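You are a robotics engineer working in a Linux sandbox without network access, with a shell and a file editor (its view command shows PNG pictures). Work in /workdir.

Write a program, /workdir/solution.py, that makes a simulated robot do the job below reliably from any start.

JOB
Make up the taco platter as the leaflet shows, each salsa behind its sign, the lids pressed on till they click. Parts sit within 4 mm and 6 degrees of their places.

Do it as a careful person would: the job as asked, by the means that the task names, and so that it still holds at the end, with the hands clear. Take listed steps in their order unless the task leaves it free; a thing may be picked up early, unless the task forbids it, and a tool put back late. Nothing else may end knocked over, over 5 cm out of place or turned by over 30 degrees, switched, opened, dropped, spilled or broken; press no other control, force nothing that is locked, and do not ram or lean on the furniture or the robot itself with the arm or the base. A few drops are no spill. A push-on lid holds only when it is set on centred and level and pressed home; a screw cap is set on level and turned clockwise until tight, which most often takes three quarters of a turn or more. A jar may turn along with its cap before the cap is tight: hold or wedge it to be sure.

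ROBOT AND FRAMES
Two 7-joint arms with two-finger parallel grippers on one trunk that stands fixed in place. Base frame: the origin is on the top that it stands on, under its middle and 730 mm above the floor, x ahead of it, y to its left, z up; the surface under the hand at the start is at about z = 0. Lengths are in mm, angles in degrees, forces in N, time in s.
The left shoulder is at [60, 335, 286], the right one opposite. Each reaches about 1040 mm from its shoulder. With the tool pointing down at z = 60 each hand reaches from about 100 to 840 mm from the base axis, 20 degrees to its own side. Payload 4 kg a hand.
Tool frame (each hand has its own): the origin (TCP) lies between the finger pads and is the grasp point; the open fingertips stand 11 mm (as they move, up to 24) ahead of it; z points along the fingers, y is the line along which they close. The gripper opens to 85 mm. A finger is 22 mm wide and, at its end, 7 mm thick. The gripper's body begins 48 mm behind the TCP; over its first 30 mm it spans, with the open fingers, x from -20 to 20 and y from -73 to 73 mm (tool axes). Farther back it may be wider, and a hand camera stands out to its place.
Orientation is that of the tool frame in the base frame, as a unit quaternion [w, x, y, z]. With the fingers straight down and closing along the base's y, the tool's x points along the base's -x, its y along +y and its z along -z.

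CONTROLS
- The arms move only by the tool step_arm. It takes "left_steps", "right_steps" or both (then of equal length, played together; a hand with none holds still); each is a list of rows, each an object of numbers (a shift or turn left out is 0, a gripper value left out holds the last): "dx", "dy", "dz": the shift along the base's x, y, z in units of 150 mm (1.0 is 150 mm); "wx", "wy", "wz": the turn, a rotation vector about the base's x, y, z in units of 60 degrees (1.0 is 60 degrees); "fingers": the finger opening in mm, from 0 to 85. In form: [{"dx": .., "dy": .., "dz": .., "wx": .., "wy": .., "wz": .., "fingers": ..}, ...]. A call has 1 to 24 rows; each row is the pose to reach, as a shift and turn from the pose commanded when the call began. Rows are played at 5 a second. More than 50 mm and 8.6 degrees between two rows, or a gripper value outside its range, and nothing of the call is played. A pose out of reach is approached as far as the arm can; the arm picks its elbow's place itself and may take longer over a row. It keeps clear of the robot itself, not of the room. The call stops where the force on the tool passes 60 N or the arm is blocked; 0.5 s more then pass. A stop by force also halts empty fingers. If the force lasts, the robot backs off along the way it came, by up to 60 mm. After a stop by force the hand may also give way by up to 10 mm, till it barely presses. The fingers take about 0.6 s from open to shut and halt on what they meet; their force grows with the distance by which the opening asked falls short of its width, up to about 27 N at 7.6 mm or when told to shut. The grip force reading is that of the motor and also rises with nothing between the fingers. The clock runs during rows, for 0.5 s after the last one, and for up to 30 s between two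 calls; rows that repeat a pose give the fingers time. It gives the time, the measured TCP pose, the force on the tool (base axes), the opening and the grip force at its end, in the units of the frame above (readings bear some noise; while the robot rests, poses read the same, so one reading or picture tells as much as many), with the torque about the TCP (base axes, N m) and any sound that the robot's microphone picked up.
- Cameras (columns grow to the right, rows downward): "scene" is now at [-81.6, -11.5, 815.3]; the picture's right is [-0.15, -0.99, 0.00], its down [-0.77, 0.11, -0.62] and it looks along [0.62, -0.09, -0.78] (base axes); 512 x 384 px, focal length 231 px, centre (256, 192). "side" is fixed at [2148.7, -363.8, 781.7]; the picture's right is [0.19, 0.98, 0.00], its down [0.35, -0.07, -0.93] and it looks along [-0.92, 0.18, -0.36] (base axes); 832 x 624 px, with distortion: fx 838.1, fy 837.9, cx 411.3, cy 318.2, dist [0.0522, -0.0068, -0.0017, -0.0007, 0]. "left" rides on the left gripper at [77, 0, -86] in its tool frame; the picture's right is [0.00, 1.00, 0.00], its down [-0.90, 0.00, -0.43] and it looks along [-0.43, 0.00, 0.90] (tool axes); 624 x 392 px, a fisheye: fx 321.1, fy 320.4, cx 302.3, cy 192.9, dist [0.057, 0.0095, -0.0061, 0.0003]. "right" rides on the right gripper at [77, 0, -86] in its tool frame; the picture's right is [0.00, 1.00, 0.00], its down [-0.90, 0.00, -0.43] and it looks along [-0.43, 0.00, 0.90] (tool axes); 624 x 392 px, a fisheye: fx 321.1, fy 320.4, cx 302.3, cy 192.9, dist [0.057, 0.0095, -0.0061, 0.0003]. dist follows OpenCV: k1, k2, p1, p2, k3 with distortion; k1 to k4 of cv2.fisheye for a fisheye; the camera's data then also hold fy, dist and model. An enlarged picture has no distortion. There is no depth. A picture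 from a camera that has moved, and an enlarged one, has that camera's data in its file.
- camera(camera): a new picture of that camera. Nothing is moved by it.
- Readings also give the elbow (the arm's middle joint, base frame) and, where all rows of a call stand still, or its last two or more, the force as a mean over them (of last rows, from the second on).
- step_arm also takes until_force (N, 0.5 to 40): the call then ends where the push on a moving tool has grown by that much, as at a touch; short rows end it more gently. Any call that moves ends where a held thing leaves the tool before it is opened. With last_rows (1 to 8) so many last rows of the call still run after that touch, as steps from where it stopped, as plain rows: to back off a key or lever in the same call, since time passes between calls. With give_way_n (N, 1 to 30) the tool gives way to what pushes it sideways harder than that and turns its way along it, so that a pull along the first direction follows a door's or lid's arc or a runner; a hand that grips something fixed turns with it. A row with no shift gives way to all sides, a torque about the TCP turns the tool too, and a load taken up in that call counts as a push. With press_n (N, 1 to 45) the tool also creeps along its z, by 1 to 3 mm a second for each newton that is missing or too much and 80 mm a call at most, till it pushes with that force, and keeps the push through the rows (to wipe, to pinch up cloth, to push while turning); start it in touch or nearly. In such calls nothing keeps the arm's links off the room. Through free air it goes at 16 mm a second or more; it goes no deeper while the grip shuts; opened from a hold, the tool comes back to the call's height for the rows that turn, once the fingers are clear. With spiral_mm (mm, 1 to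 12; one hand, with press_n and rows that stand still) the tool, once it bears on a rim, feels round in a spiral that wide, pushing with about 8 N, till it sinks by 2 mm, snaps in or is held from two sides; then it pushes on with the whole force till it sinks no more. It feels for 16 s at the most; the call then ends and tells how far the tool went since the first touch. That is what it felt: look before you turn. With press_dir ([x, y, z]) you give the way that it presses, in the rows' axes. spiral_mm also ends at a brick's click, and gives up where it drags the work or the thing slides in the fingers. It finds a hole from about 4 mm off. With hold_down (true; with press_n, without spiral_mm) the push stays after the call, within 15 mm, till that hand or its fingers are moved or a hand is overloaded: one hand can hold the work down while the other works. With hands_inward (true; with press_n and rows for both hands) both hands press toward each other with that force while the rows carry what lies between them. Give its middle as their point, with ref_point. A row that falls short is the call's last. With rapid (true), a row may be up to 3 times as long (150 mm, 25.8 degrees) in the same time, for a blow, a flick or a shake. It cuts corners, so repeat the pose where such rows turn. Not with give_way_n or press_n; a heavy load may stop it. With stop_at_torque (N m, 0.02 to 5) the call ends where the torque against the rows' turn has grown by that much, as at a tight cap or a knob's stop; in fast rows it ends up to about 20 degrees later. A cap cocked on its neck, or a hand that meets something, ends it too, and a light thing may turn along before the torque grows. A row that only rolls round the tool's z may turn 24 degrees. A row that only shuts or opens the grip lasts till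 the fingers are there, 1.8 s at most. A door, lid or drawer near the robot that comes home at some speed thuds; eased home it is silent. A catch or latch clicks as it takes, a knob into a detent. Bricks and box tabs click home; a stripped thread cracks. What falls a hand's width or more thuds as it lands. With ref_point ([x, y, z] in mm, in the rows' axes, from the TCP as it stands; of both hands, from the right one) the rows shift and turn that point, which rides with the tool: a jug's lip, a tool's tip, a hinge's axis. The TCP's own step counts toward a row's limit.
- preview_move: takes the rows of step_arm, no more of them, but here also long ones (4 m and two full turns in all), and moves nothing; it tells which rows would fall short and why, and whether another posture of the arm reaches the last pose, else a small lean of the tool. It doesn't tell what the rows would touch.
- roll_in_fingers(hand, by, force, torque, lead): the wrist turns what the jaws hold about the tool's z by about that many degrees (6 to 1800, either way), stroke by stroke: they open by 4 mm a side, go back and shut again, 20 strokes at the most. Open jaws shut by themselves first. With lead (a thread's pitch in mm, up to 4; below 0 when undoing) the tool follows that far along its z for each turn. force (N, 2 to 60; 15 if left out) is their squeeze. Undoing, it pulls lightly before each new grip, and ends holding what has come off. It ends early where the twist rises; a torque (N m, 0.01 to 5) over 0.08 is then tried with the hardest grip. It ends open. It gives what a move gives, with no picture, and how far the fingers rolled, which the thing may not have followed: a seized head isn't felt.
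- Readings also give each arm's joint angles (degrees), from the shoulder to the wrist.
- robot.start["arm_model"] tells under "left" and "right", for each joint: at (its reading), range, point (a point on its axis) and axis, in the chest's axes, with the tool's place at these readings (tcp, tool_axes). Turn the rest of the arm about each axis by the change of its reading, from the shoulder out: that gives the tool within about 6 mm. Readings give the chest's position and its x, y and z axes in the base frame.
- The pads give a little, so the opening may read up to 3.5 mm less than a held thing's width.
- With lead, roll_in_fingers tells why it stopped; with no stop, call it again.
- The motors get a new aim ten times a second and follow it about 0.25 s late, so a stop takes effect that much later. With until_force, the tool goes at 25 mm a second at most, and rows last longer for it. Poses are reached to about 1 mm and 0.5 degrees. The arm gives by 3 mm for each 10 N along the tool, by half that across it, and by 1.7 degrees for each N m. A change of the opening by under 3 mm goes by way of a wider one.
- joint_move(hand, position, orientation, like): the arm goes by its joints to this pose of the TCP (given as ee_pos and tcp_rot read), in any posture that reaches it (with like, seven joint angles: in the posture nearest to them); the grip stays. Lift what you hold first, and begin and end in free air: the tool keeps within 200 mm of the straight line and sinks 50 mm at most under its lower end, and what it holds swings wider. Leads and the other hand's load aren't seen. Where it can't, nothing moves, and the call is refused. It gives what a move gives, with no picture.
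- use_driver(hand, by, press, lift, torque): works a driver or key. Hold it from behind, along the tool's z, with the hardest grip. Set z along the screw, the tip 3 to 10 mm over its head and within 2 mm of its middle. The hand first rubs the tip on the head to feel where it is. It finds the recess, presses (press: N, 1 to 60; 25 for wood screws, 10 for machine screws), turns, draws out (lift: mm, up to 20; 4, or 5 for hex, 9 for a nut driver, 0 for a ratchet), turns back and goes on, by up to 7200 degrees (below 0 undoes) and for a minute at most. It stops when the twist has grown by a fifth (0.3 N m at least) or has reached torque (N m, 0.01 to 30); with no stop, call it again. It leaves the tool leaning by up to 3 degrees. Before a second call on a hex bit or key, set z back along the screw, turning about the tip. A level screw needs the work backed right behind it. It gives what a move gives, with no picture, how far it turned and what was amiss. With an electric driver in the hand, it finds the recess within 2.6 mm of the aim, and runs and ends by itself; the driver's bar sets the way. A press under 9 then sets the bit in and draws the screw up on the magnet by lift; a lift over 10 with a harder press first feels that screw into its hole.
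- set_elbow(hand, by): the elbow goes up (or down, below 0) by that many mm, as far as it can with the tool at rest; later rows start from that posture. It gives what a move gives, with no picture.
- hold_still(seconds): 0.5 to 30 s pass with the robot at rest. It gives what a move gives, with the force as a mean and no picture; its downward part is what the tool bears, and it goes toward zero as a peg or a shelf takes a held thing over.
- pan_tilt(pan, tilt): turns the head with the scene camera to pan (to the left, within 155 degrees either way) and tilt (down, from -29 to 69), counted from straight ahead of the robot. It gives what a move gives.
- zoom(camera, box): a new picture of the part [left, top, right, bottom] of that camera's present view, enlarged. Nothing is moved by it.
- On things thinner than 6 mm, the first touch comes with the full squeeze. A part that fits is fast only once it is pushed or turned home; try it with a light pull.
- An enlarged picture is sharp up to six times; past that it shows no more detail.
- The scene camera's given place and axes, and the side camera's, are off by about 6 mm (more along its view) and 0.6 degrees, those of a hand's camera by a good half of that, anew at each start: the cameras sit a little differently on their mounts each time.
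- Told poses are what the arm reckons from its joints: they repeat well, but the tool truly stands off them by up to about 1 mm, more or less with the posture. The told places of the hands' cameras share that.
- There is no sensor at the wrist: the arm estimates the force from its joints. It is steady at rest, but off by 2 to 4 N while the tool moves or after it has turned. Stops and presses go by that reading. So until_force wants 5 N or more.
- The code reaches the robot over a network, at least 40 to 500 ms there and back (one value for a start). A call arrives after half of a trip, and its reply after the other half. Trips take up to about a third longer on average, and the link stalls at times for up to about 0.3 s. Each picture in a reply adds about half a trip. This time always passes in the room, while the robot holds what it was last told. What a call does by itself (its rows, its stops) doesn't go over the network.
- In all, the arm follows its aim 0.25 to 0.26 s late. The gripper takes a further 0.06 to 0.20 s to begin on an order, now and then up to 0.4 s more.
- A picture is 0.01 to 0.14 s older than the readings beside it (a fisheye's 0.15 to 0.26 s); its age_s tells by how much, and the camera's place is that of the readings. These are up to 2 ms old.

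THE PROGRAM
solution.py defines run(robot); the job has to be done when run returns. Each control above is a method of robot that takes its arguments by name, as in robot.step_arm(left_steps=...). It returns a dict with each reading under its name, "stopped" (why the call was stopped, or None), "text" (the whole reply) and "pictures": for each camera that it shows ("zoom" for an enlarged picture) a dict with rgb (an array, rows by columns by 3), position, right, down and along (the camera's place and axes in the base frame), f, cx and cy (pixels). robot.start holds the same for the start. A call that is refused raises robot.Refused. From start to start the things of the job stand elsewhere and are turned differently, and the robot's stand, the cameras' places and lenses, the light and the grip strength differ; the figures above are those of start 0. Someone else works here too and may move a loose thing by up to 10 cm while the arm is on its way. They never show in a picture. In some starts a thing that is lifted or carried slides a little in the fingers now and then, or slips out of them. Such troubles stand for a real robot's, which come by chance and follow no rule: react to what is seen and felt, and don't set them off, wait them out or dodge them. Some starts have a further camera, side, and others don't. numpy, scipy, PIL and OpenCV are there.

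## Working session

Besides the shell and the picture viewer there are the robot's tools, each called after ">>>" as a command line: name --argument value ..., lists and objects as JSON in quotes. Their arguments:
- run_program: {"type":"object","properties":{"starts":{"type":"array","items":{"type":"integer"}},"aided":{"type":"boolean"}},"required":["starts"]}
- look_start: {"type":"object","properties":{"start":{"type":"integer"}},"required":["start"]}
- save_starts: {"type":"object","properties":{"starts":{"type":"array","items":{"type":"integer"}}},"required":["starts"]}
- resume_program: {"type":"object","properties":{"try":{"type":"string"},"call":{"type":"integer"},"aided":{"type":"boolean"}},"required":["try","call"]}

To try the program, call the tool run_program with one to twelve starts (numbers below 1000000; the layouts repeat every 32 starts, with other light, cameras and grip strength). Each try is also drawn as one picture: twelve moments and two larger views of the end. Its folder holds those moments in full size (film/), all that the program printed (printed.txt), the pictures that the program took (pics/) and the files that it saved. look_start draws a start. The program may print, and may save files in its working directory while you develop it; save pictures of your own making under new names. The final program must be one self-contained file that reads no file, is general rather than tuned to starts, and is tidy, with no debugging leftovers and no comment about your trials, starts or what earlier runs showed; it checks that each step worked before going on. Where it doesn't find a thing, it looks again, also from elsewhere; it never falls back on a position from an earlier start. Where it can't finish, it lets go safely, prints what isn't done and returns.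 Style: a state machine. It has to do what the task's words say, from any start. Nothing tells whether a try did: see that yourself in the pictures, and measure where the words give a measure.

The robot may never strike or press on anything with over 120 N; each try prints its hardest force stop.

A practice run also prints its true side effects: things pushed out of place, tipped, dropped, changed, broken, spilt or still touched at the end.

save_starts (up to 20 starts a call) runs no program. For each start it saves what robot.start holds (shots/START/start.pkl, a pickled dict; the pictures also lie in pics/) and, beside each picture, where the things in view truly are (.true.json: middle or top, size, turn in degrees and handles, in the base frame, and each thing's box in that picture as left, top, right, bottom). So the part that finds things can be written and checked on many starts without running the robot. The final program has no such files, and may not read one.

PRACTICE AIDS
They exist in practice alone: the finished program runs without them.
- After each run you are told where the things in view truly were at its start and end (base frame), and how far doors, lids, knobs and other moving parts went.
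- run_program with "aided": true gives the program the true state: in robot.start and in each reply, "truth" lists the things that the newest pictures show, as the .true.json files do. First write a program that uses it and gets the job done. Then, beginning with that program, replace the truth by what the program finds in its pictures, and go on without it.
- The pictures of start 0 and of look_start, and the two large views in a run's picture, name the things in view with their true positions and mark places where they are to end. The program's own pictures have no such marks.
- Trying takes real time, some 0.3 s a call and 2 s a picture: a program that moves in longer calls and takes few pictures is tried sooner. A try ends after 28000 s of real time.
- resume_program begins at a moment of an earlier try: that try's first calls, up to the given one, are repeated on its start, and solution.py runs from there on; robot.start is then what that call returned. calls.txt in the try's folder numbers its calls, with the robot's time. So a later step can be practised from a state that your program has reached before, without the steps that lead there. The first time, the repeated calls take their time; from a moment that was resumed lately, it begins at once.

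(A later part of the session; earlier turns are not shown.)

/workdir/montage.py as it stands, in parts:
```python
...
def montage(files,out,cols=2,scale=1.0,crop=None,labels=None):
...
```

```bash
cd /workdir && cat src/g_grips.py src/h_porter.py harness.py devworld.py t_place.py t_survey.py
```

```text
# ---------------------------------------------------------------- choosing how to hold a thing

CRUISE = 96.0


class Place:
    """Where a thing is to rest: an offset from a landmark, which is another place or the board.

    `lip` is how far above its seat the thing first meets what guides it in.
    """

    def __init__(self, name, kind, offset, lip, landmark=None):
        self.name, self.kind, self.offset, self.lip, self.landmark = name, kind, frame(offset), lip, landmark
        self.thing = None

    def pose(self, world):
        return (world.board if self.landmark is None else self.landmark.thing.pose) @ self.offset


class Grip:
    """One way to take a thing and set it down: `hold` is the tool's pose in the thing's frame.

    The spins turn that frame about its own axis; the gaps are the fingers' room on either side.
    """

    def __init__(self, cost, hand, hold, take, put):
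        self.cost, self.hand, self.hold = cost, hand, hold
        (self.take_spin, self.take_gap), (self.put_spin, self.put_gap) = take, put


def hold_on(kind, contact, lean):
    """The tool's pose on a thing, with the pads' lowest corner at its floor and close under the contact."""
    rotation = aimed(0.0, lean)
    sin, cos, way = np.sin(np.radians(abs(lean))), np.cos(np.radians(lean)), 1.0 if lean >= 0 else -1.0
    depth = (contact[2] - kind.floor - 11 * sin) / cos
    ahead = max(depth * sin - 11 * cos, -2.5 * cos / max(sin, 1e-6))
    corner = np.array([contact[0] + way * ahead, contact[1], kind.floor])
    return frame(corner - rotation @ (-way * 11, 0, tip_depth(kind.width)), rotation)


def over(tool, load=None):
    """The tool raised until its fingers and its load clear everything that stands on the bench."""
    points = np.array([(x, y, 24.0) for x in (-11, 11) for y in (-45, 45)])
    lowest = carry(tool, points if load is None else np.vstack([points, load]))[:, 2].min()
    return shifted(tool, max(CRUISE - lowest, 12.0) * Z)


def rate(hand, tool, width, load, solids):
    """The cost of gripping or letting go at a tool pose, and the gap that the fingers can open by."""
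    high = over(tool, load)
    strain = max(hand.strain(tool), hand.strain(high))
    if strain > 1:
        return np.inf, 0.0
    ramp = [shifted(tool, rise * Z) for rise in (0, 10, 22, 40)] + [high]
    fixed = np.vstack([carry_balls(tool, gripper_balls(width)), hand.arm_balls(tool), hand.arm_balls(high)])
    best = (np.inf, 0.0)
    for gap in (9.0, 6.0, 3.5):
        body = gripper_balls(width + 2 * gap)
        room = clearance(solids, np.vstack([fixed] + [carry_balls(pose, body) for pose in ramp]), 4.0)
        if room > -3:
            best = min(best, (6 * strain ** 2 + 0.35 * (9 - gap) + 0.7 * (4 - room) ** 2, gap))
        if room >= 4:
            break
    return best


def plan_grip(world, hands, thing, target):
    """The best grip by which one hand can bring a thing to a pose, or None."""
    kind, solids, best = thing.kind, world.solids(thing), None
    leans = np.linspace(-kind.most_lean, kind.most_lean, 2 * int(kind.most_lean / 5) + 1)
    for lean, contact, hand in itertools.product(sorted(leans, key=abs), kind.grip_at, hands):
        hold = hold_on(kind, contact, lean)
        load = carry(inverse(hold), kind.corners)
        base = 6 * (lean / kind.most_lean) ** 2 + 0.04 * max(0.0, -lean)

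        def ranked(pose, spins, bound):
            options = []
            for degrees in spins:
                tool = pose @ spin(degrees) @ hold
                slant = angle_between(tool[:3, 2], -Z)
                ease = 0.006 * abs(hand.twist(tool)) + (slant / 40) ** 2 + 20 * tool[2, 1] ** 2
                options.append((ease + 6 * hand.strain(tool) ** 2, ease, degrees, tool))
            found = (bound, None)
            for least, ease, degrees, tool in sorted(options, key=lambda option: option[0]):
                if least < found[0]:
                    cost, gap = rate(hand, tool, kind.width, load, solids)
                    found = min(found, (cost + ease, (degrees, gap)), key=lambda option: option[0])
            return found

        for spins in [[degrees] for degrees in kind.spins()] if kind.name == "sign" else [kind.spins()]:
            bound = (best.cost if best else 60.0) - base
            put_cost, put = ranked(target, spins, bound) if bound > 0 else (0.0, None)
            take_cost, take = ranked(thing.pose, spins, bound - put_cost) if put else (0.0, None)
            if take:
                best = Grip(base + put_cost + take_cost, hand, hold, take, put)
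    return best


def platter(order):
    """The places of the platter, as the leaflet's steps in their order."""
    rack, rail = Place("rack", RACK, (*RACK_AT, 0), PIN_HEIGHT), Place("rail", RAIL, (*RAIL_AT, 0), PIN_HEIGHT)
    tacos = [Place("taco", TACO, (0, y, 3), 28.0, rack) for y in VALLEYS[::-1]]
    limes = [Place("lime", LIME, (x, y, 0), 7.0) for x, y in RINGS[::-1]]
    cups = [Place(f"{colour} cup", CUPS[colour], (0, y, 0), 14.0, rail) for colour, y in zip(order, STATIONS)]
    lids = [Place(f"lid of the {cup.name}", LID, (0, 0, LID_SEAT), 9.0, cup) for cup in cups]
    signs = [Place(f"{colour} sign", SIGNS[colour], (SLOT_X, y, 0), SLOT_HEIGHT) for colour, y in zip(order, STATIONS)]
    return [[rack], [rail], tacos, limes, cups, lids, signs]


# ---------------------------------------------------------------- taking and placing

class Porter:
    """Takes one thing at a time and sets it down. `held` is its pose in the tool frame."""

    def __init__(self, scout):
        self.scout, self.world = scout, scout.world
        self.thing = self.grip = self.held = None

    @property
    def hand(self):
        return self.grip.hand

    @property
    def load(self):
        return carry(self.held, self.thing.kind.corners)

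    def measure(self, thing, shots):
        shots = [self.world.masked(shot, thing) for shot in shots]
        merit, pose = settle(thing.kind, shots, thing.pose, self.world)
        if min(merit, judge(thing.kind, shots[-1:], pose)) < 0:
            raise Setback(f"the {thing.kind.name} is not where it was")
        thing.pose = pose

    def approach(self, thing, grip, target):
        """Measures a thing from two sides and ends above it, with the grip that suits it then."""
        self.thing, self.grip, world, hand = thing, grip, self.world, grip.hand
        self.scout.engage(hand)
        lean, yaw = lean_and_yaw((thing.pose @ spin(grip.take_spin) @ grip.hold)[:3, :3])
        leans = -lean[1] + np.array([0, -12, 12])
        world.travel(hand, world.vantage(hand, thing.middle, 190 + 0.6 * thing.kind.radius, [yaw], leans, 14.0), fingers=85)
        hand.lift_elbow()
        far = hand.look(thing.surroundings(25))
        self.measure(thing, [far])
        self.grip = grip = plan_grip(world, [hand], thing, target)
        if grip is None:
            raise Setback(f"the {thing.kind.name} cannot be gripped as planned")
        thing.pose = thing.pose @ spin(grip.take_spin)
        hand.set_fingers(thing.kind.width + 2 * grip.take_gap)
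        world.travel(hand, over(thing.pose @ grip.hold))
        hand.lift_elbow()
        self.measure(thing, [far, hand.look(thing.surroundings(12))])

    def take(self):
        thing, grip, hand = self.thing, self.grip, self.hand
        goal = thing.pose @ grip.hold
        hand.move(over(goal))
        if hand.feel(goal, 7.0):
            raise Setback(f"the fingers met something beside the {thing.kind.name}")
        hand.trim(goal)
        hand.look(thing.surroundings(10))
        hand.set_fingers(thing.kind.width - thing.kind.squeeze)
        self.held = inverse(hand.tool) @ thing.pose
        self.held[1, 3] = inverse(grip.hold)[1, 3]
        hand.move(shifted(hand.tool, 20 * Z), pace=8.0, rest=0)
        hand.move(over(hand.tool, self.load), pace=20.0)

    def see_load(self, shot):
        kind = self.thing.kind
        outline = kind.outline.squashed(min(1.0, self.hand.opening / kind.width) if kind.soft else 1.0)
        pose = fit(outline, [shot], shot.tool @ self.held, (2, 0.6, 1.5, 1.5, 5, 1.5), (4, 3, 2, 1.5, 1, 1), shot.tool[:3, :3])
        self.held, self.thing.pose = inverse(shot.tool) @ pose, pose

    def see_place(self, place, shots):
        landmark = place.landmark.thing if place.landmark else None
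        outline, start = (landmark.kind.outline, landmark.pose) if landmark else (BOARD, self.world.board)
        shots = [self.world.masked(shot, landmark, self.thing) for shot in shots]
        for shot in shots:
            carried = Thing(self.thing.kind, shot.tool @ self.held)
            shot.blinds += [solid.planes for solid in carried.solids() if carried.kind is not LID]
        return fit(outline, shots, start, (2, 2, 0.7, 0.15, 0.15, 0.5), (3, 2, 1.5, 1, 0.8)) @ place.offset

    def put(self, place):
        thing, grip, hand, world = self.thing, self.grip, self.hand, self.world
        seat, shots = place.pose(world) @ spin(grip.put_spin), []
        world.travel(hand, over(seat @ inverse(self.held), self.load), load=self.load, ignored=[thing])
        for attempt in range(4):
            shots.append(hand.look(np.vstack([Thing(thing.kind, pose).surroundings(45) for pose in (seat, hand.tool @ self.held)])))
            self.see_load(shots[-1])
            seat = self.see_place(place, shots[-2:]) @ spin(grip.put_spin)
            if thing.kind.round:
                self.held = self.held @ spin(azimuth((inverse(thing.pose) @ seat)[:3, 0]))
            goal = shifted(seat @ inverse(self.held), (place.lip + 4) * Z)
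            off = np.linalg.norm(carry(hand.tool, self.load) - carry(goal, self.load), axis=1).max()
            hand.move(goal, pace=15.0)
            hand.trim(goal)
            if off < 0.8:
                break
        goal = shifted(seat @ inverse(self.held), -0.5 * Z)
        met = hand.feel(goal, 6.0, 3.0)
        if thing.kind is LID:
            for force in (7, 7, 7):
                if hand.rig.readings.get("heard") != "snap":
                    hand.feel(shifted(hand.tool, -9 * Z), force, 1.5)
        print("put", place.name, met, (hand.tool - goal)[:3, 3], hand.force)
        hand.look(thing.surroundings(30))
        return seat

    def release(self):
        hand = self.hand
        self.thing.pose = hand.tool @ self.held
        hand.set_fingers(self.thing.kind.width + 2 * self.grip.put_gap)
        hand.move(shifted(hand.tool, 20 * Z), pace=8.0, rest=0)
        hand.move(over(hand.tool), pace=20.0)
        self.held = None
        self.measure(self.thing, [hand.look(self.thing.surroundings(25))])
# ---- dev harness (never in the final program)
import pickle, time, glob, os, io, sys
np.set_printoptions(suppress=True,precision=2,linewidth=220)
_KINDS={(k.name,k.colour):k for k,_ in KIT}
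class _P(pickle.Pickler):
    def persistent_id(self,o):
        if isinstance(o,Kind): return (o.name,o.colour)
        if o is _DEV.get('robot'): return 'robot'
class _U(pickle.Unpickler):
    def persistent_load(self,p): return _DEV['robot'] if p=='robot' else _KINDS[tuple(p)]
    def find_class(self,m,n):
        return globals()[n] if n in globals() and isinstance(globals()[n],type) and not m.startswith(('numpy','scipy','builtins')) else super().find_class(m,n)
    
_DEV={'n':0,'k':0}
def _reduce(self): return (_mk,(type(self).__name__,),self.__dict__)
def _key(r): return '%.1f_%.1f_%.1f'%(r['t'],r['left_ee_pos'][0],r['right_ee_pos'][1])
def _freeze(o,seen):
    if isinstance(o,Kind): return ('K',o.name,o.colour)
    if o is _DEV['robot']: return ('R',)
    if isinstance(o,Shot): o._blurred={}
    if type(o).__name__ in globals() and type(o) is globals()[type(o).__name__] and hasattr(o,'__dict__') and not isinstance(o,(type,Exception)):
        if hasattr(type(o),'__members__'): return ('E',type(o).__name__,o.name)
        if id(o) in seen: return ('ref',id(o))
        seen.add(id(o)); return ('O',type(o).__name__,id(o),{k:_freeze(v,seen) for k,v in o.__dict__.items() if k not in('pictures',)})
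    if isinstance(o,dict): return ('D',type(o).__name__,[(_freeze(k,seen),_freeze(v,seen)) for k,v in o.items() if k not in ('pictures','truth')])
    if isinstance(o,(list,tuple,set)): return ('L',type(o).__name__,[_freeze(v,seen) for v in o])
    if callable(o) or isinstance(o,Exception): return ('V',None)
    return ('V',o)
def _thaw(f,made):
    if f[0]=='K': return _KINDS[f[1],f[2]]
    if f[0]=='R': return _DEV['robot']
    if f[0]=='E': return globals()[f[1]][f[2]]
    if f[0]=='ref': return made[f[1]]
    if f[0]=='O':
        o=made[f[2]]=object.__new__(globals()[f[1]]); o.__dict__.update({k:_thaw(v,made) for k,v in f[3].items()}); return o
    if f[0]=='D':
        import collections
        return (collections.Counter if f[1]=='Counter' else dict)({_thaw(k,made):_thaw(v,made) for k,v in f[2]})
    if f[0]=='L': return {'list':list,'tuple':tuple,'set':set}[f[1]](_thaw(v,made) for v in f[2])
    return f[1]
def checkpoint(obj,rig,label=''):
    pickle.dump((_DEV['n'],_freeze(obj,set())),open('ck_%s.pkl'%_key(rig.readings),'wb')); print('== ck call',_DEV['n'],'t',round(rig.readings['t']),label,flush=True)
def restore(robot):
    _DEV['robot']=robot
    if robot.start['t']<0.5: return None
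    me=np.array([float(v) for v in _key(robot.start).split('_')])
    c=sorted((round(float(np.abs(np.array([float(v) for v in f.split('ck_')[1][:-4].split('_')])-me).sum()),1),-os.path.getmtime(f),f) for f in glob.glob('/workdir/runs/*/ck_*.pkl'))
    fs=[c[0][2]]; print('restored',c[0][0],fs[0],me)
    _DEV['n'],f=pickle.load(open(fs[-1],'rb')); return _thaw(f,{})
_call=Rig.call
def _logged(self,control,**a):
    try: r=_call(self,control,**a)
    except Exception as e: print('  refused',control,e); raise
    _DEV['n']+=1
    if 'truth' in r: _DEV['truth']=r['truth']
    if control not in('zoom','camera'):
        side=a.get('hand') or ('left' if 'left_steps' in a else 'right')
        extra=[l for l in r['text'].splitlines() if any(w in l.lower() for w in('sound','click','thud','crack','heard'))]
        with open('log.txt','a') as f: print(_DEV['n'],round(r.get('t',0),1),control,side[0],len(a.get(side+'_steps',())),{k:v for k,v in a.items() if 'steps' not in k},r.get(side+'_ee_pos'),'F',r.get(side+'_wrist_force'),'w',r.get(side+'_width'),r.get(side+'_finger_force'),'elb',np.round(r.get(side+'_elbow',0)),r['stopped'],extra,file=f)
        if r['stopped'] or extra: print('  call',_DEV['n'],r['stopped'],extra)
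    return r
Rig.call=_logged
_look=Hand.look
def _looked(self,points=None):
    s=_look(self,points); s.id=_DEV['n']
    pickle.dump(dict(side=self.side,tool=s.tool,opening=self.opening,mount=self.mount.copy(),gains=self.gains,joints=self.reading('joint angles'),elbow=self.reading('elbow')),open('pics/%03d.look'%s.id if os.path.isdir('pics') else 'look%03d.look'%s.id,'wb')); return s
Hand.look=_looked
def mark(shot,outline,pose,color=(255,0,255)):
    imgs=_DEV.setdefault('imgs',{})
    if shot.id not in imgs:
        if len(imgs)>6: imgs.pop(min(imgs))
        imgs[shot.id]=np.clip(shot.rgb,0,255).astype(np.uint8)[:,:,::-1].copy()
    img=imgs[shot.id]; W=carry(pose,outline.point[outline.showing(carry(inverse(pose),shot.camera[:3,3]))])
    if len(W): W=W[unblocked(shot,W)]
    for u in shot.project(W): cv2.circle(img,tuple(int(v) for v in np.round(u*8)),9,color,-1,cv2.LINE_AA,3)
    cv2.imwrite('m%04d.jpg'%shot.id,img,[1,90])
def six(m): return np.r_[m[:3,3],rotation_vector(m[:3,:3])]
def vs_truth(thing):
    T=_DEV.get('truth') or []
    if not T or thing.kind is LID: return ''
    t=min(T,key=lambda t:np.linalg.norm(np.array(t['centre'])-thing.middle))
    return 'truth %s d=%s tilt %.1f/%s'%(t['name'],(thing.middle-t['centre']).round(1),thing.tilt,t['tilt'])
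# builds a World from truth (dev only)
def things_from_truth(T):
    out=[]
    for t in T:
        n=t['name']; w=n.split()
        k={'rack':RACK,'rail':RAIL,'taco':TACO,'half':LIME}.get(w[-1]) or (CUPS if w[-1]=='cup' else SIGNS if w[-1]=='sign' else {}).get(w[0])
        if k is None: continue
        yaw=t['yaw']+(-90 if k in (RACK,RAIL) or k.name=='sign' else 90 if k is TACO else 0)
        if k.name=='sign': yaw=wrapped(yaw,180)
        R=turn(Z,yaw)@turn(X,t['tilt'] if t['tilt']>60 else 0)
        out.append(Thing(k,frame(np.array(t['centre'])-R@k.middle,R)))
    return out
def _wrap():
    m,sl,sp=Porter.measure,Porter.see_load,Porter.see_place
    def measure(self,thing,shots):
        b=thing.pose.copy()
        try: m(self,thing,shots)
        finally:
            s=self.world.masked(shots[-1],thing); mark(s,thing.kind.outline,thing.pose)
            print('  measure',s.id,thing.kind.name,six(inverse(b)@thing.pose),'merit %.2f'%judge(thing.kind,[s],thing.pose),vs_truth(thing))
    def see_load(self,shot):
        b=self.held.copy(); sl(self,shot); mark(shot,self.thing.kind.outline,self.thing.pose)
        print('  load',shot.id,six(inverse(b)@self.held),'merit %.2f'%judge(self.thing.kind,[shot],self.thing.pose),vs_truth(self.thing))
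    def see_place(self,place,shots):
        r=sp(self,place,shots); l=place.landmark.thing if place.landmark else None; o=l.kind.outline if l else BOARD
        s=self.world.masked(shots[-1],l,*([self.thing] if self.thing.kind is LID else [])); mark(s,o,r@inverse(place.offset),(0,255,0))
        print('  place',six(inverse(place.pose(self.world))@r),edge_support(o,[s],r@inverse(place.offset))); return r
    Porter.measure,Porter.see_load,Porter.see_place=measure,see_load,see_place
_wrap()
def setup(robot):
    S=restore(robot)
    if S:
        S['rig'].readings.update(robot.start)
        for h in S['rig'].hands.values(): h.aim=h.tool
        return S
    rig=Rig(robot); sc=Scout(rig); sc.find_bench()
    for side in ('left','right'): sc.calibrate(rig.hands[side])
    sc.read_leaflet(rig.hands['right']); w=sc.world
    c=w.on_bench(-140,280,12); shot=sc.view_area(rig.hands['left'],c,np.array([130,130.]),300)
    w.things=things_from_truth(robot.start['truth'])+[Thing(LID,p) for _,p in detect(LID,shot,w,c,np.array([130,130.]),4)[:4]]
    S=dict(rig=rig,sc=sc,porter=Porter(sc),steps=platter(sc.order)); checkpoint(S,rig,'surveyed'); return S
def run(robot):
    S=setup(robot); rig,sc,po=S['rig'],S['sc'],S['porter']; w=sc.world
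    for step in S['steps']:
        for p in step:
            if p.thing: continue
            t=[t for t in w.things if t.kind is p.kind and t.place is None][0]
            g=plan_grip(w,rig.hands.values(),t,p.pose(w)); po.approach(t,g,p.pose(w)); g=po.grip; print(p.name,g.hand.side,'lean',-lean_and_yaw(g.hold[:3,:3])[0][1].round(),g.take_spin,g.put_spin,g.take_gap,g.put_gap)
            po.take(); print('  width',g.hand.opening,g.hand.reading('finger_force')); po.put(p)
            checkpoint(S,rig,'held '+p.name)
            po.release()
            if not t.kind.round: t.pose=t.pose@spin(-g.put_spin)
            else: t.pose=t.pose@spin(azimuth((inverse(t.pose)@w.board)[:3,0]))
            p.thing,t.place=t,p; print('  result',six(inverse(p.pose(w))@t.pose))
            checkpoint(S,rig,'done '+p.name)
import pickle, time
def dump(scout,name='state.pkl'):
    w=scout.world
    pickle.dump(dict(board=w.board,leaflet=w.leaflet,order=scout.order,things=[(t.kind.name,t.kind.colour,t.pose) for t in w.things],mount={s:h.mount for s,h in scout.rig.hands.items()},gains={s:h.gains for s,h in scout.rig.hands.items()}),open(name,'wb'))
def run(robot):
    np.set_printoptions(suppress=True,precision=2,linewidth=200)
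    rig=Rig(robot); sc=Scout(rig); log=[]
    look=Hand.look
    def logged(self,points=None):
        s=look(self,points); log.append(dict(side=self.side,tool=s.tool,opening=self.opening,joints=self.reading('joint angles'),elbow=self.reading('elbow'))); pickle.dump(log,open('looks.pkl','wb')); return s
    Hand.look=logged
    t=time.time()
    sc.find_bench(); print('board',sc.world.board[:3,3],azimuth(sc.world.board[:3,0]))
    for side in ('left','right'):
        h=rig.hands[side]; sc.calibrate(h); print(side,'board',sc.world.board[:3,3],round(azimuth(sc.world.board[:3,0]),2),h.mount[:3,3],rotation_vector(h.mount[:3,:3]),h.gains)
    dump(sc)
    sc.read_leaflet(h); print(sc.order,sc.world.leaflet[:3,3]-sc.world.board[:3,3],azimuth(sc.world.leaflet[:3,0]))
    sc.take_stock(AREAS,(-20,0,20))
    dump(sc); print('missing',[(k.name,k.colour,c) for k,c in sc.missing()],round(time.time()-t))
```

```bash
cd /workdir; cat lk.py sh.py cmp.py p1.py devlib.py edit.py build.py; ls runs; ls runs/017_start2 | head -40
```

```text
from geofit import *
np.set_printoptions(suppress=True,precision=2,linewidth=200)
def shot_of(run,i,blinds=True):
    f=glob.glob(f'{run}/pics/{i:03d}_*.png')[0]
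    d=pickle.load(open((glob.glob(f'{run}/pics/{i:03d}.look')+glob.glob(f'{run}/look{i:03d}.look'))[0],'rb'))
    s=Shot(loadpic(f),d['mount'],d['gains']); s.tool=d['tool']; s.id=i; s.opening=d['opening']; s.side=d['side']
    if blinds: s.blinds=[hull_planes(carry(s.tool,h)) for h in gripper_hulls(s.opening,1.2)]
    return s
def shot_of(run,i,blinds=True):
    import json
    looks=sorted(glob.glob(f'{run}/pics/*.look'),key=lambda f:int(f.split('/')[-1][:-5]))
    pics=sorted([f for f in glob.glob(f'{run}/pics/*.png') if 'scene' not in f and 'side' not in f],key=lambda f:int(f.split('/')[-1].split('_')[0]))[-len(looks):]
    k=[int(f.split('/')[-1][:-5]) for f in looks].index(i); d=pickle.load(open(looks[k],'rb'))
    s=Shot(loadpic(pics[k]),d['mount'],d['gains']); s.tool=d['tool']; s.id=i; s.opening=d['opening']; s.side=d['side']
    assert abs(np.linalg.norm(s.told[:3,3]-s.tool[:3,3])-115.4)<3,(pics[k],looks[k])
    if blinds: s.blinds=[hull_planes(carry(s.tool,h)) for h in gripper_hulls(s.opening,1.2)]
    return s
from lk import *
from montage import montage
import os
R=sys.argv[1]; ims=[]; ids=[int(a) for a in sys.argv[4:]]
for i in ids:
    f=f'{R}/m{i:04d}.jpg'
    ims.append(cv2.imread(f) if os.path.exists(f) else np.clip(shot_of(R,i).rgb,0,255).astype(np.uint8)[:,:,::-1].copy())
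montage(ims,'view/a.png',int(sys.argv[2]),float(sys.argv[3]),labels=[str(i) for i in ids])
from geofit import *
from devlib import truth
def cmp(run,i):
    st=pickle.load(open(run+'/state.pkl','rb')); T=truth(i%32); used=set()
    K={(k.name,k.colour):k for k,_ in KIT}
    for name,col,pose in st['things']:
        k=K[name,col]; m=carry(pose,k.middle)
        if name=='lid': print('  lid',(m-st['board'][:3,3]).round(0),round(angle_between(pose[:3,2],Z))); continue
        j=min(range(len(T)),key=lambda j:np.linalg.norm(np.array(T[j]['centre'])-m)); t=T[j]; used.add(j)
        print('  ',name,col,'|',t['name'],(m-t['centre']).round(0),'tilt',round(angle_between(pose[:3,2],Z)),t['tilt'],'yaw',round(wrapped(azimuth(pose[:3,0])-t['yaw'],90),1) if not k.round else '')
    print('  missed',[(t['name'],t['centre'],t['tilt']) for j,t in enumerate(T) if j not in used and 'board' not in t['name']])
if __name__=='__main__':
    for r in sys.argv[1:]:
        print(r); cmp(r,int(r.split('start')[1]))
from geofit import *
from devlib import truth
import time
exec(open('devworld.py').read())
class R: pass
def setup(i):
    r=R(); r.start=pickle.load(open(f'shots/{i}/start.pkl','rb')); rig=Rig(r); T=truth(i)
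    b=[t for t in T if 'board' in t['name']][0]
    w=World(frame(b['centre'],turn(Z,wrapped(b['yaw']-90,180)))); w.things=things_from_truth(T)
    w.leaflet=frame(w.on_bench(-260,0,3),turn(Y,-30))
    w.things+=[Thing(LID,frame(w.on_bench(x,y,12))) for x in (-188,-100) for y in (235,322)]
    return rig,w
if __name__=='__main__':
  for i in map(int,sys.argv[1:]):
    rig,w=setup(i); t0=time.time(); line=[]
    for step in platter(SALSAS):
        for p in step:
            c=[t for t in w.things if t.kind is p.kind and t.place is None]
            if not c: line.append(p.kind.name+':absent'); continue
            t=c[0]; g=plan_grip(w,rig.hands.values(),t,p.pose(w))
            line.append(p.kind.name[:3]+':'+('NONE(%d)'%t.tilt if g is None else '%s%.0f/%.0f'%(g.hand.side[0].upper(),-lean_and_yaw(g.hold[:3,:3])[0][1],g.cost)))
            t.pose=p.pose(w); t.place=p; p.thing=t
    print(i,w.board[:2,3],' '.join(line),round(time.time()-t0))
import numpy as np, cv2, json, glob, pickle
def loadpic(base):
    base=base.replace('.png','')
    d=json.load(open(base+'.json'))
    for k in ('position','right','down','along','dist'):
        if k in d: d[k]=np.array(d[k],float)
    d['rgb']=cv2.imread(base+'.png')[:,:,::-1].copy()
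    return d
def proj(p,X):
    X=np.atleast_2d(X)-p['position']
    c=np.stack([X@p['right'],X@p['down'],X@p['along']],-1)
    x,y=c[...,0]/c[...,2],c[...,1]/c[...,2]
    if p.get('model')=='fisheye':
        r=np.hypot(c[...,0],c[...,1])+1e-9; t=np.arctan2(r,c[...,2]); k=p['dist']
        td=t*(1+k[0]*t**2+k[1]*t**4+k[2]*t**6+k[3]*t**8); x,y=c[...,0]/r*td,c[...,1]/r*td
    elif p.get('model')=='radial':
        k=p['dist']; r2=x*x+y*y; s=1+k[0]*r2+k[1]*r2**2+k[4]*r2**3
        x,y=x*s+2*k[2]*x*y+k[3]*(r2+2*x*x),y*s+k[2]*(r2+2*y*y)+2*k[3]*x*y
    return np.stack([p['f']*x+p['cx'],p.get('fy',p['f'])*y+p['cy']],-1)
def ortho(p,x0,x1,y0,y1,z,s=1.0):
    ys=np.arange(y0,y1,1/s); xs=np.arange(x0,x1,1/s)
    X,Y=np.meshgrid(xs,ys,indexing='ij')
    uv=proj(p,np.stack([X,Y,np.full_like(X,z)],-1)).astype(np.float32)
    return cv2.remap(p['rgb'],uv[...,0],uv[...,1],cv2.INTER_LINEAR)
def truth(i):
    T={}
    for f in glob.glob(f'shots/{i}/pics/*.true.json'):
        for t in json.load(open(f))['things']: T[(t['name'],tuple(t['centre']))]=t
    return list(T.values())
def sub(f,a,b,n=1):
    s=open(f).read(); assert a in s,(f,a); open(f,'w').write(s.replace(a,b) if n==0 else s.replace(a,b,n))
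def between(f,a,b,new):
    s=open(f).read(); i=s.index(a); j=s.index(b,i) if b else len(s); open(f,'w').write(s[:i]+new+s[j:])
import sys,glob
mods=sys.argv[1:] or sorted(glob.glob('src/[a-z]_*.py'))
out=''.join(open(f).read() for f in sorted(glob.glob('src/[a-z]_*.py')))
for f in sys.argv[1:]: out+='\n\n'+open(f).read()
open('solution.py','w').write(out)
compile(out,'solution.py','exec'); print(len(out.splitlines()),'lines')
003_start1
004_start1
005_start29
006_start29
007_start12
007_start20
007_start3
007_start30
008_start2
009_start2
010_start2
011_start2
012_start2
013_start2
014_start2
015_start2
016_start2
017_start2
calls.txt
ck_570.9_615.1_-344.0.pkl
ck_574.4_614.9_-344.0.pkl
ck_601.2_616.6_-344.0.pkl
ck_604.7_616.2_-344.0.pkl
ck_629.6_618.1_-344.0.pkl
ck_633.3_617.4_-344.0.pkl
ck_660.3_617.5_-344.0.pkl
ck_663.8_617.1_-344.0.pkl
ck_692.0_659.9_-344.0.pkl
film
film.png
log.txt
m0470.jpg
m0473.jpg
m0484.jpg
m0489.jpg
m0496.jpg
m0498.jpg
m0501.jpg
m0509.jpg
m0511.jpg
m0518.jpg
m0520.jpg
m0523.jpg
m0531.jpg
m0533.jpg
m0535.jpg
m0542.jpg
m0544.jpg
m0547.jpg
m0557.jpg
m0560.jpg
m0562.jpg
m0569.jpg
m0571.jpg
m0574.jpg
m0582.jpg
m0587.jpg
m0596.jpg
```

View /workdir/start0/pics/000_scene.png

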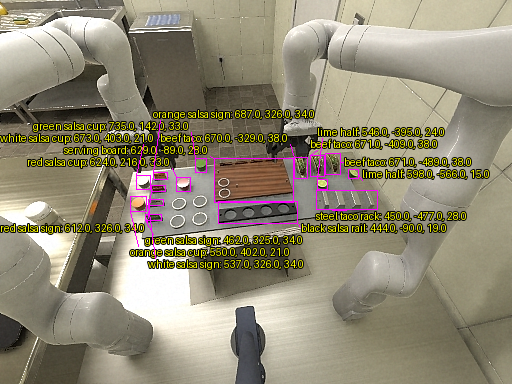

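View /workdir/runs/017_start2/film.png

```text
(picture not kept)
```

```bash
cd /workdir && tail -32 runs/017_start2/printed.txt; tail -22 runs/017_start2/log.txt; python sh.py runs/017_start2 2 0.8 571 574 582 596; cat geofit.py | head -30; cat montage.py
```

```text
== ck call 565 t 660 held lid of the white cup
  measure 569 lid [ 0.24 -0.12 -0.46  0.23 -0.28 -0.  ] merit 0.42 
  result [-0.09 -0.35  0.95 -0.23 -0.25  0.  ]
== ck call 569 t 664 done lid of the white cup
  measure 571 sign [-0.16  0.18 -0.15  0.    0.   -0.  ] merit 0.52 truth red salsa sign d=[-0.2  0.2 -0.2] tilt 0.0/0
  measure 574 sign [-0.89 -0.11 -2.95 -0.15  1.38  0.02] merit 0.47 truth red salsa sign d=[-0.5  0.1 -3.1] tilt 1.4/0
red sign left lean 26.0 0 0 9.0 9.0
  width 50.0 36.4
  load 582 [ 0.66 -0.    0.14  0.03 -1.52  0.09] merit 0.43 truth red salsa sign d=[-0.6  0.5 -3.5] tilt 1.7/2
  place [-0.78 -1.02  0.27 -0.04 -0.01 -0.13] (0.8768734580749803, 121)
  load 587 [ 0.11 -0.    0.05 -0.01  0.08 -0.07] merit 0.50 truth red salsa sign d=[-0.7  0.2 -2.9] tilt 0.2/0
  place [-0.74 -0.98  0.13 -0.04 -0.01 -0.15] (0.7959040362540525, 76)
put red sign False [-0.5   0.24  0.14] [-0.2  0.1 -0.4]
== ck call 592 t 692 held red sign
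  measure 596 sign [0. 0. 0. 0. 0. 0.] merit 0.00 truth red salsa sign d=[ 1.8 -0.  -0.2] tilt 0.2/6
Traceback (most recent call last):
  File "solution.py", line 1655, in run
    po.release()
    ~~~~~~~~~~^^
  File "solution.py", line 1516, in release
    self.measure(self.thing, [hand.look(self.thing.surroundings(25))])
    ~~~~~~~~~~~~^^^^^^^^^^^^^^^^^^^^^^^^^^^^^^^^^^^^^^^^^^^^^^^^^^^^^^
  File "solution.py", line 1621, in measure
    try: m(self,thing,shots)
         ~^^^^^^^^^^^^^^^^^^
  File "solution.py", line 1432, in measure
    raise Setback(f"the {thing.kind.name} is not where it was")
<run_path>.Setback: the sign is not where it was
567 662.9 step_arm l 3 {} [617.3, 86.9, 102.2] F [0.4, -0.2, -1.0] w 76.0 0.1 elb [381. 243. 544.] None []
568 663.8 step_arm l 2 {} [617.1, 87.2, 120.9] F [0.2, -0.7, -1.1] w 76.0 0.1 elb [376. 245. 551.] None []
570 666.7 step_arm l 10 {} [486.8, 389.5, 141.8] F [1.1, -0.5, -0.6] w 85.2 0.1 elb [204. 376. 678.] None []
572 668.0 step_arm l 1 {} [486.6, 389.7, 141.7] F [1.3, -0.3, 0.0] w 68.0 0.1 elb [204. 376. 678.] None []
573 669.2 step_arm l 3 {} [545.3, 390.6, 122.4] F [-0.2, 0.0, -1.1] w 68.0 0.1 elb [236. 391. 663.] None []
575 670.5 step_arm l 2 {} [544.8, 390.4, 122.5] F [0.2, 0.0, -1.6] w 68.0 0.1 elb [237. 389. 663.] None []
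576 674.1 step_arm l 15 {'until_force': 7.0} [545.7, 390.0, 53.6] F [0.2, 0.1, 1.6] w 68.0 0.1 elb [298. 399. 626.] None []
578 675.4 step_arm l 1 {} [545.8, 390.0, 53.9] F [-0.2, 0.0, 1.6] w 50.0 36.8 elb [298. 399. 626.] None []
579 676.6 step_arm l 3 {} [545.9, 389.8, 74.1] F [-0.7, 0.0, -0.2] w 50.0 36.8 elb [280. 396. 639.] None []
580 678.2 step_arm l 5 {} [545.7, 389.9, 141.6] F [0.6, 0.4, -0.3] w 50.0 36.4 elb [222. 385. 670.] None []
581 681.8 step_arm l 15 {} [661.0, -135.5, 140.3] F [-0.1, 0.7, 1.2] w 50.0 36.5 elb [282.  47. 505.] None []
583 683.7 step_arm l 5 {} [660.6, -136.5, 88.2] F [0.4, 0.5, 0.9] w 50.0 36.8 elb [293.  39. 480.] None []
584 684.7 step_arm l 2 {} [660.4, -135.8, 88.2] F [-0.1, 0.8, 0.0] w 50.0 36.1 elb [295.  40. 481.] None []
585 685.6 step_arm l 2 {} [660.5, -135.8, 88.2] F [-0.1, 1.1, 0.2] w 50.0 36.4 elb [295.  40. 481.] None []
586 686.6 step_arm l 2 {} [660.5, -136.9, 87.9] F [0.0, 0.9, 0.5] w 50.0 36.9 elb [295.  40. 480.] None []
588 687.9 step_arm l 2 {} [660.6, -137.0, 88.1] F [-0.2, 0.6, 0.7] w 50.0 36.5 elb [295.  40. 480.] None []
589 688.9 step_arm l 2 {} [660.5, -136.0, 88.0] F [0.9, 1.3, 1.4] w 50.0 36.9 elb [294.  38. 478.] None []
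590 690.0 step_arm l 2 {} [660.1, -136.5, 87.9] F [0.3, 0.4, 1.6] w 50.0 36.4 elb [293.  38. 480.] None []
591 692.0 step_arm l 7 {'until_force': 6.0} [659.9, -136.1, 72.6] F [-0.2, 0.1, -0.4] w 50.0 36.3 elb [295.  35. 473.] None []
593 693.2 step_arm l 1 {} [659.9, -136.2, 72.7] F [0.3, 0.3, -0.9] w 67.7 0.0 elb [295.  35. 473.] None []
594 694.4 step_arm l 3 {} [660.2, -136.2, 92.8] F [-1.0, -1.1, -2.2] w 67.7 0.0 elb [292.  40. 483.] None []
595 695.5 step_arm l 3 {} [660.4, -136.5, 122.1] F [-0.2, -0.6, -1.2] w 67.7 0.1 elb [290.  45. 494.] None []
import glob,sys,pickle
from devlib import loadpic
for f in sorted(glob.glob('/workdir/src/[a-z]_*.py')): exec(compile(open(f).read(),f,'exec'))
def draw(shot,outline,pose,scale=1,color=(255,0,255),img=None):
    img=shot.rgb.astype(np.uint8)[:,:,::-1].copy() if img is None else img
    idx=outline.showing(carry(inverse(pose),shot.camera[:3,3]))
    W=carry(pose,outline.point[idx])
    for pl in shot.blinds: W=W[~hidden_by(pl,shot.camera[:3,3],W)]
    for u in shot.project(W):
        if np.all(np.abs(u)<3000): cv2.circle(img,tuple(int(v) for v in np.round(u*8)),10,color,-1,cv2.LINE_AA,3)
    return img
def geofit(build,par,free,shots,reaches,verbose=True,cutmin=0.25):
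    """build(par)->(outline, posefn(shot), mountfn(shot)); free: name->sigma"""
    names=list(free); p0=dict(par); par=dict(par)
    for reach in reaches:
        o,posef,mountf=build(par); C=[]
        for s in shots:
            s.mount=mountf(s); C.append(find_edges(s,o,posef(s),reach))
        def res(b):
            o,posef,mountf=b; out=[]
            for s,(i,f,n,c) in zip(shots,C):
                out.append(np.sum((s.pixels(carry(inverse(s.told@mountf(s))@posef(s),o.point[i]))-f)*n,1))
            return np.concatenate(out)
        con=np.concatenate([c[3] for c in C]); w0=con**2/(con**2+8**2)
        r0=res(build(par)); J=[]
        for k in names:
            q=dict(par); q[k]+=0.02; J.append((res(build(q))-r0)/0.02)
        J=np.array(J).T; d=np.zeros(len(names)); S=np.array([free[k] for k in names]); off=np.array([par[k]-p0[k] for k in names])
        for it in range(8):
            r=r0+J@d; cut=max(cutmin,reach*0.35); w=w0/(1+(r/cut)**2)**2/0.5**2
import sys,cv2,numpy as np,os
def montage(files,out,cols=2,scale=1.0,crop=None,labels=None):
    ims=[]
    for i,f in enumerate(files):
        im=cv2.imread(f) if isinstance(f,str) else f
        if im is None: continue
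        if crop: im=im[crop[1]:crop[3],crop[0]:crop[2]]
        im=cv2.resize(im,None,fx=scale,fy=scale,interpolation=cv2.INTER_CUBIC if scale>1 else cv2.INTER_AREA)
        cv2.putText(im,labels[i] if labels else (f[-32:] if isinstance(f,str) else str(i)),(3,13),0,0.42,(255,0,255),1)
        ims.append(im)
    h=max(i.shape[0] for i in ims);w=max(i.shape[1] for i in ims)
    rows=(len(ims)+cols-1)//cols
    M=np.zeros((rows*h,cols*w,3),np.uint8)
    for k,i in enumerate(ims): M[k//cols*h:k//cols*h+i.shape[0],k%cols*w:k%cols*w+i.shape[1]]=i
    cv2.imwrite(out,M)
if __name__=='__main__':
    montage(sys.argv[4:],sys.argv[1],int(sys.argv[2]),float(sys.argv[3]))
```

View /workdir/view/a.png

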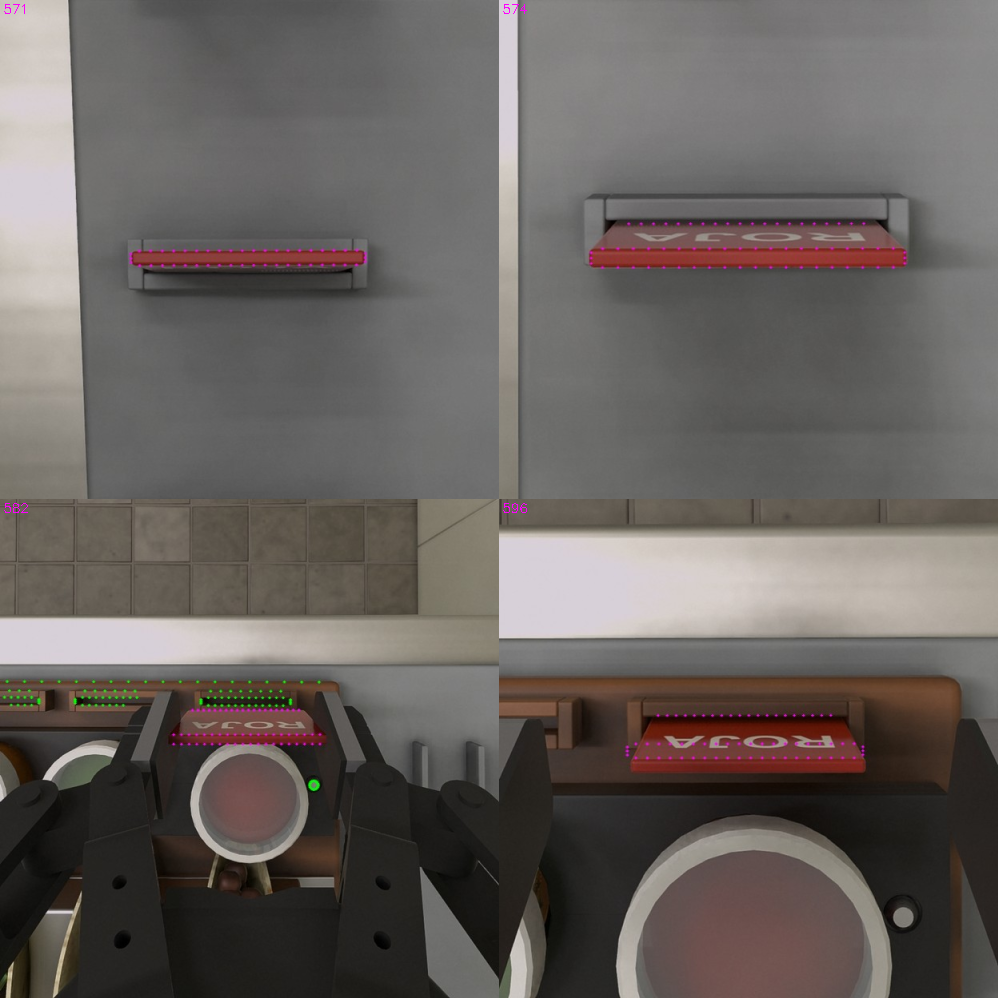

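```bash
cd /workdir && ls runs/007_start12 runs/007_start12/pics; cat runs/007_start12/printed.txt; python - <<'E'
import glob
from montage import montage
fs=[]
for r in ('007_start12','007_start30'):
    p=sorted(glob.glob(f'runs/{r}/pics/*zoom*.png'))
    fs+=p[-2:]+p[-5:-4]
montage(fs,'view/a.png',3,0.85)
E
ls -la --time-style=full-iso runs/007_start*/printed.txt runs/007_start*/pics/000_scene.png runs/007_start*/film.png
```

```text
runs/007_start12:
calls.txt
film
film.png
looks.pkl
pics
printed.txt
solution.py
state.pkl

runs/007_start12/pics:
000_left.json
000_left.png
000_right.json
000_right.png
000_scene.json
000_scene.png
000_side.json
000_side.png
010_zoom.json
010_zoom.png
012_zoom.json
012_zoom.png
015_zoom.json
015_zoom.png
017_zoom.json
017_zoom.png
021_zoom.json
021_zoom.png
024_zoom.json
024_zoom.png
026_zoom.json
026_zoom.png
029_zoom.json
029_zoom.png
031_right.json
031_right.png
034_zoom.json
034_zoom.png
037_zoom.json
037_zoom.png
040_zoom.json
040_zoom.png
043_zoom.json
043_zoom.png
047_zoom.json
047_zoom.png
050_zoom.json
050_zoom.png
board [624.  24.  28.] 0.0
left board [615.34  25.95  28.  ] 0.2 [-1.93  0.96 -9.83] [-0.21  0.49 -0.6 ] [1.1  1.11 1.21]
right board [614.78  25.75  28.  ] 0.06 [1.4  1.31 0.34] [-0.44  0.01  0.25] [1.05 1.01 1.08]
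['red', 'green', 'orange', 'white'] [-254.32   35.59  -22.19] -0.6503641230830878
missing [('cup', 'green', 1), ('sign', 'red', 1), ('sign', 'green', 1), ('sign', 'orange', 1)] 170
-rw-r--r-- 1 agent agent 1426716 1970-01-01 00:00:00.000000000 +0000 runs/007_start12/film.png
-rw-r--r-- 1 agent agent  288979 1970-01-01 00:00:00.000000000 +0000 runs/007_start12/pics/000_scene.png
-rw-r--r-- 1 agent agent     397 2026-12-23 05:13:22.650684677 +0000 runs/007_start12/printed.txt
-rw-r--r-- 1 agent agent 1442371 1970-01-01 00:00:00.000000000 +0000 runs/007_start20/film.png
-rw-r--r-- 1 agent agent  319135 1970-01-01 00:00:00.000000000 +0000 runs/007_start20/pics/000_scene.png
-rw-r--r-- 1 agent agent     334 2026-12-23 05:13:22.334702743 +0000 runs/007_start20/printed.txt
-rw-r--r-- 1 agent agent 1443526 1970-01-01 00:00:00.000000000 +0000 runs/007_start3/film.png
-rw-r--r-- 1 agent agent  330190 1970-01-01 00:00:00.000000000 +0000 runs/007_start3/pics/000_scene.png
-rw-r--r-- 1 agent agent     381 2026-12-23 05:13:15.431642935 +0000 runs/007_start3/printed.txt
-rw-r--r-- 1 agent agent 1474994 1970-01-01 00:00:00.000000000 +0000 runs/007_start30/film.png
-rw-r--r-- 1 agent agent  290023 1970-01-01 00:00:00.000000000 +0000 runs/007_start30/pics/000_scene.png
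-rw-r--r-- 1 agent agent     382 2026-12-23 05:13:07.196996024 +0000 runs/007_start30/printed.txt
```

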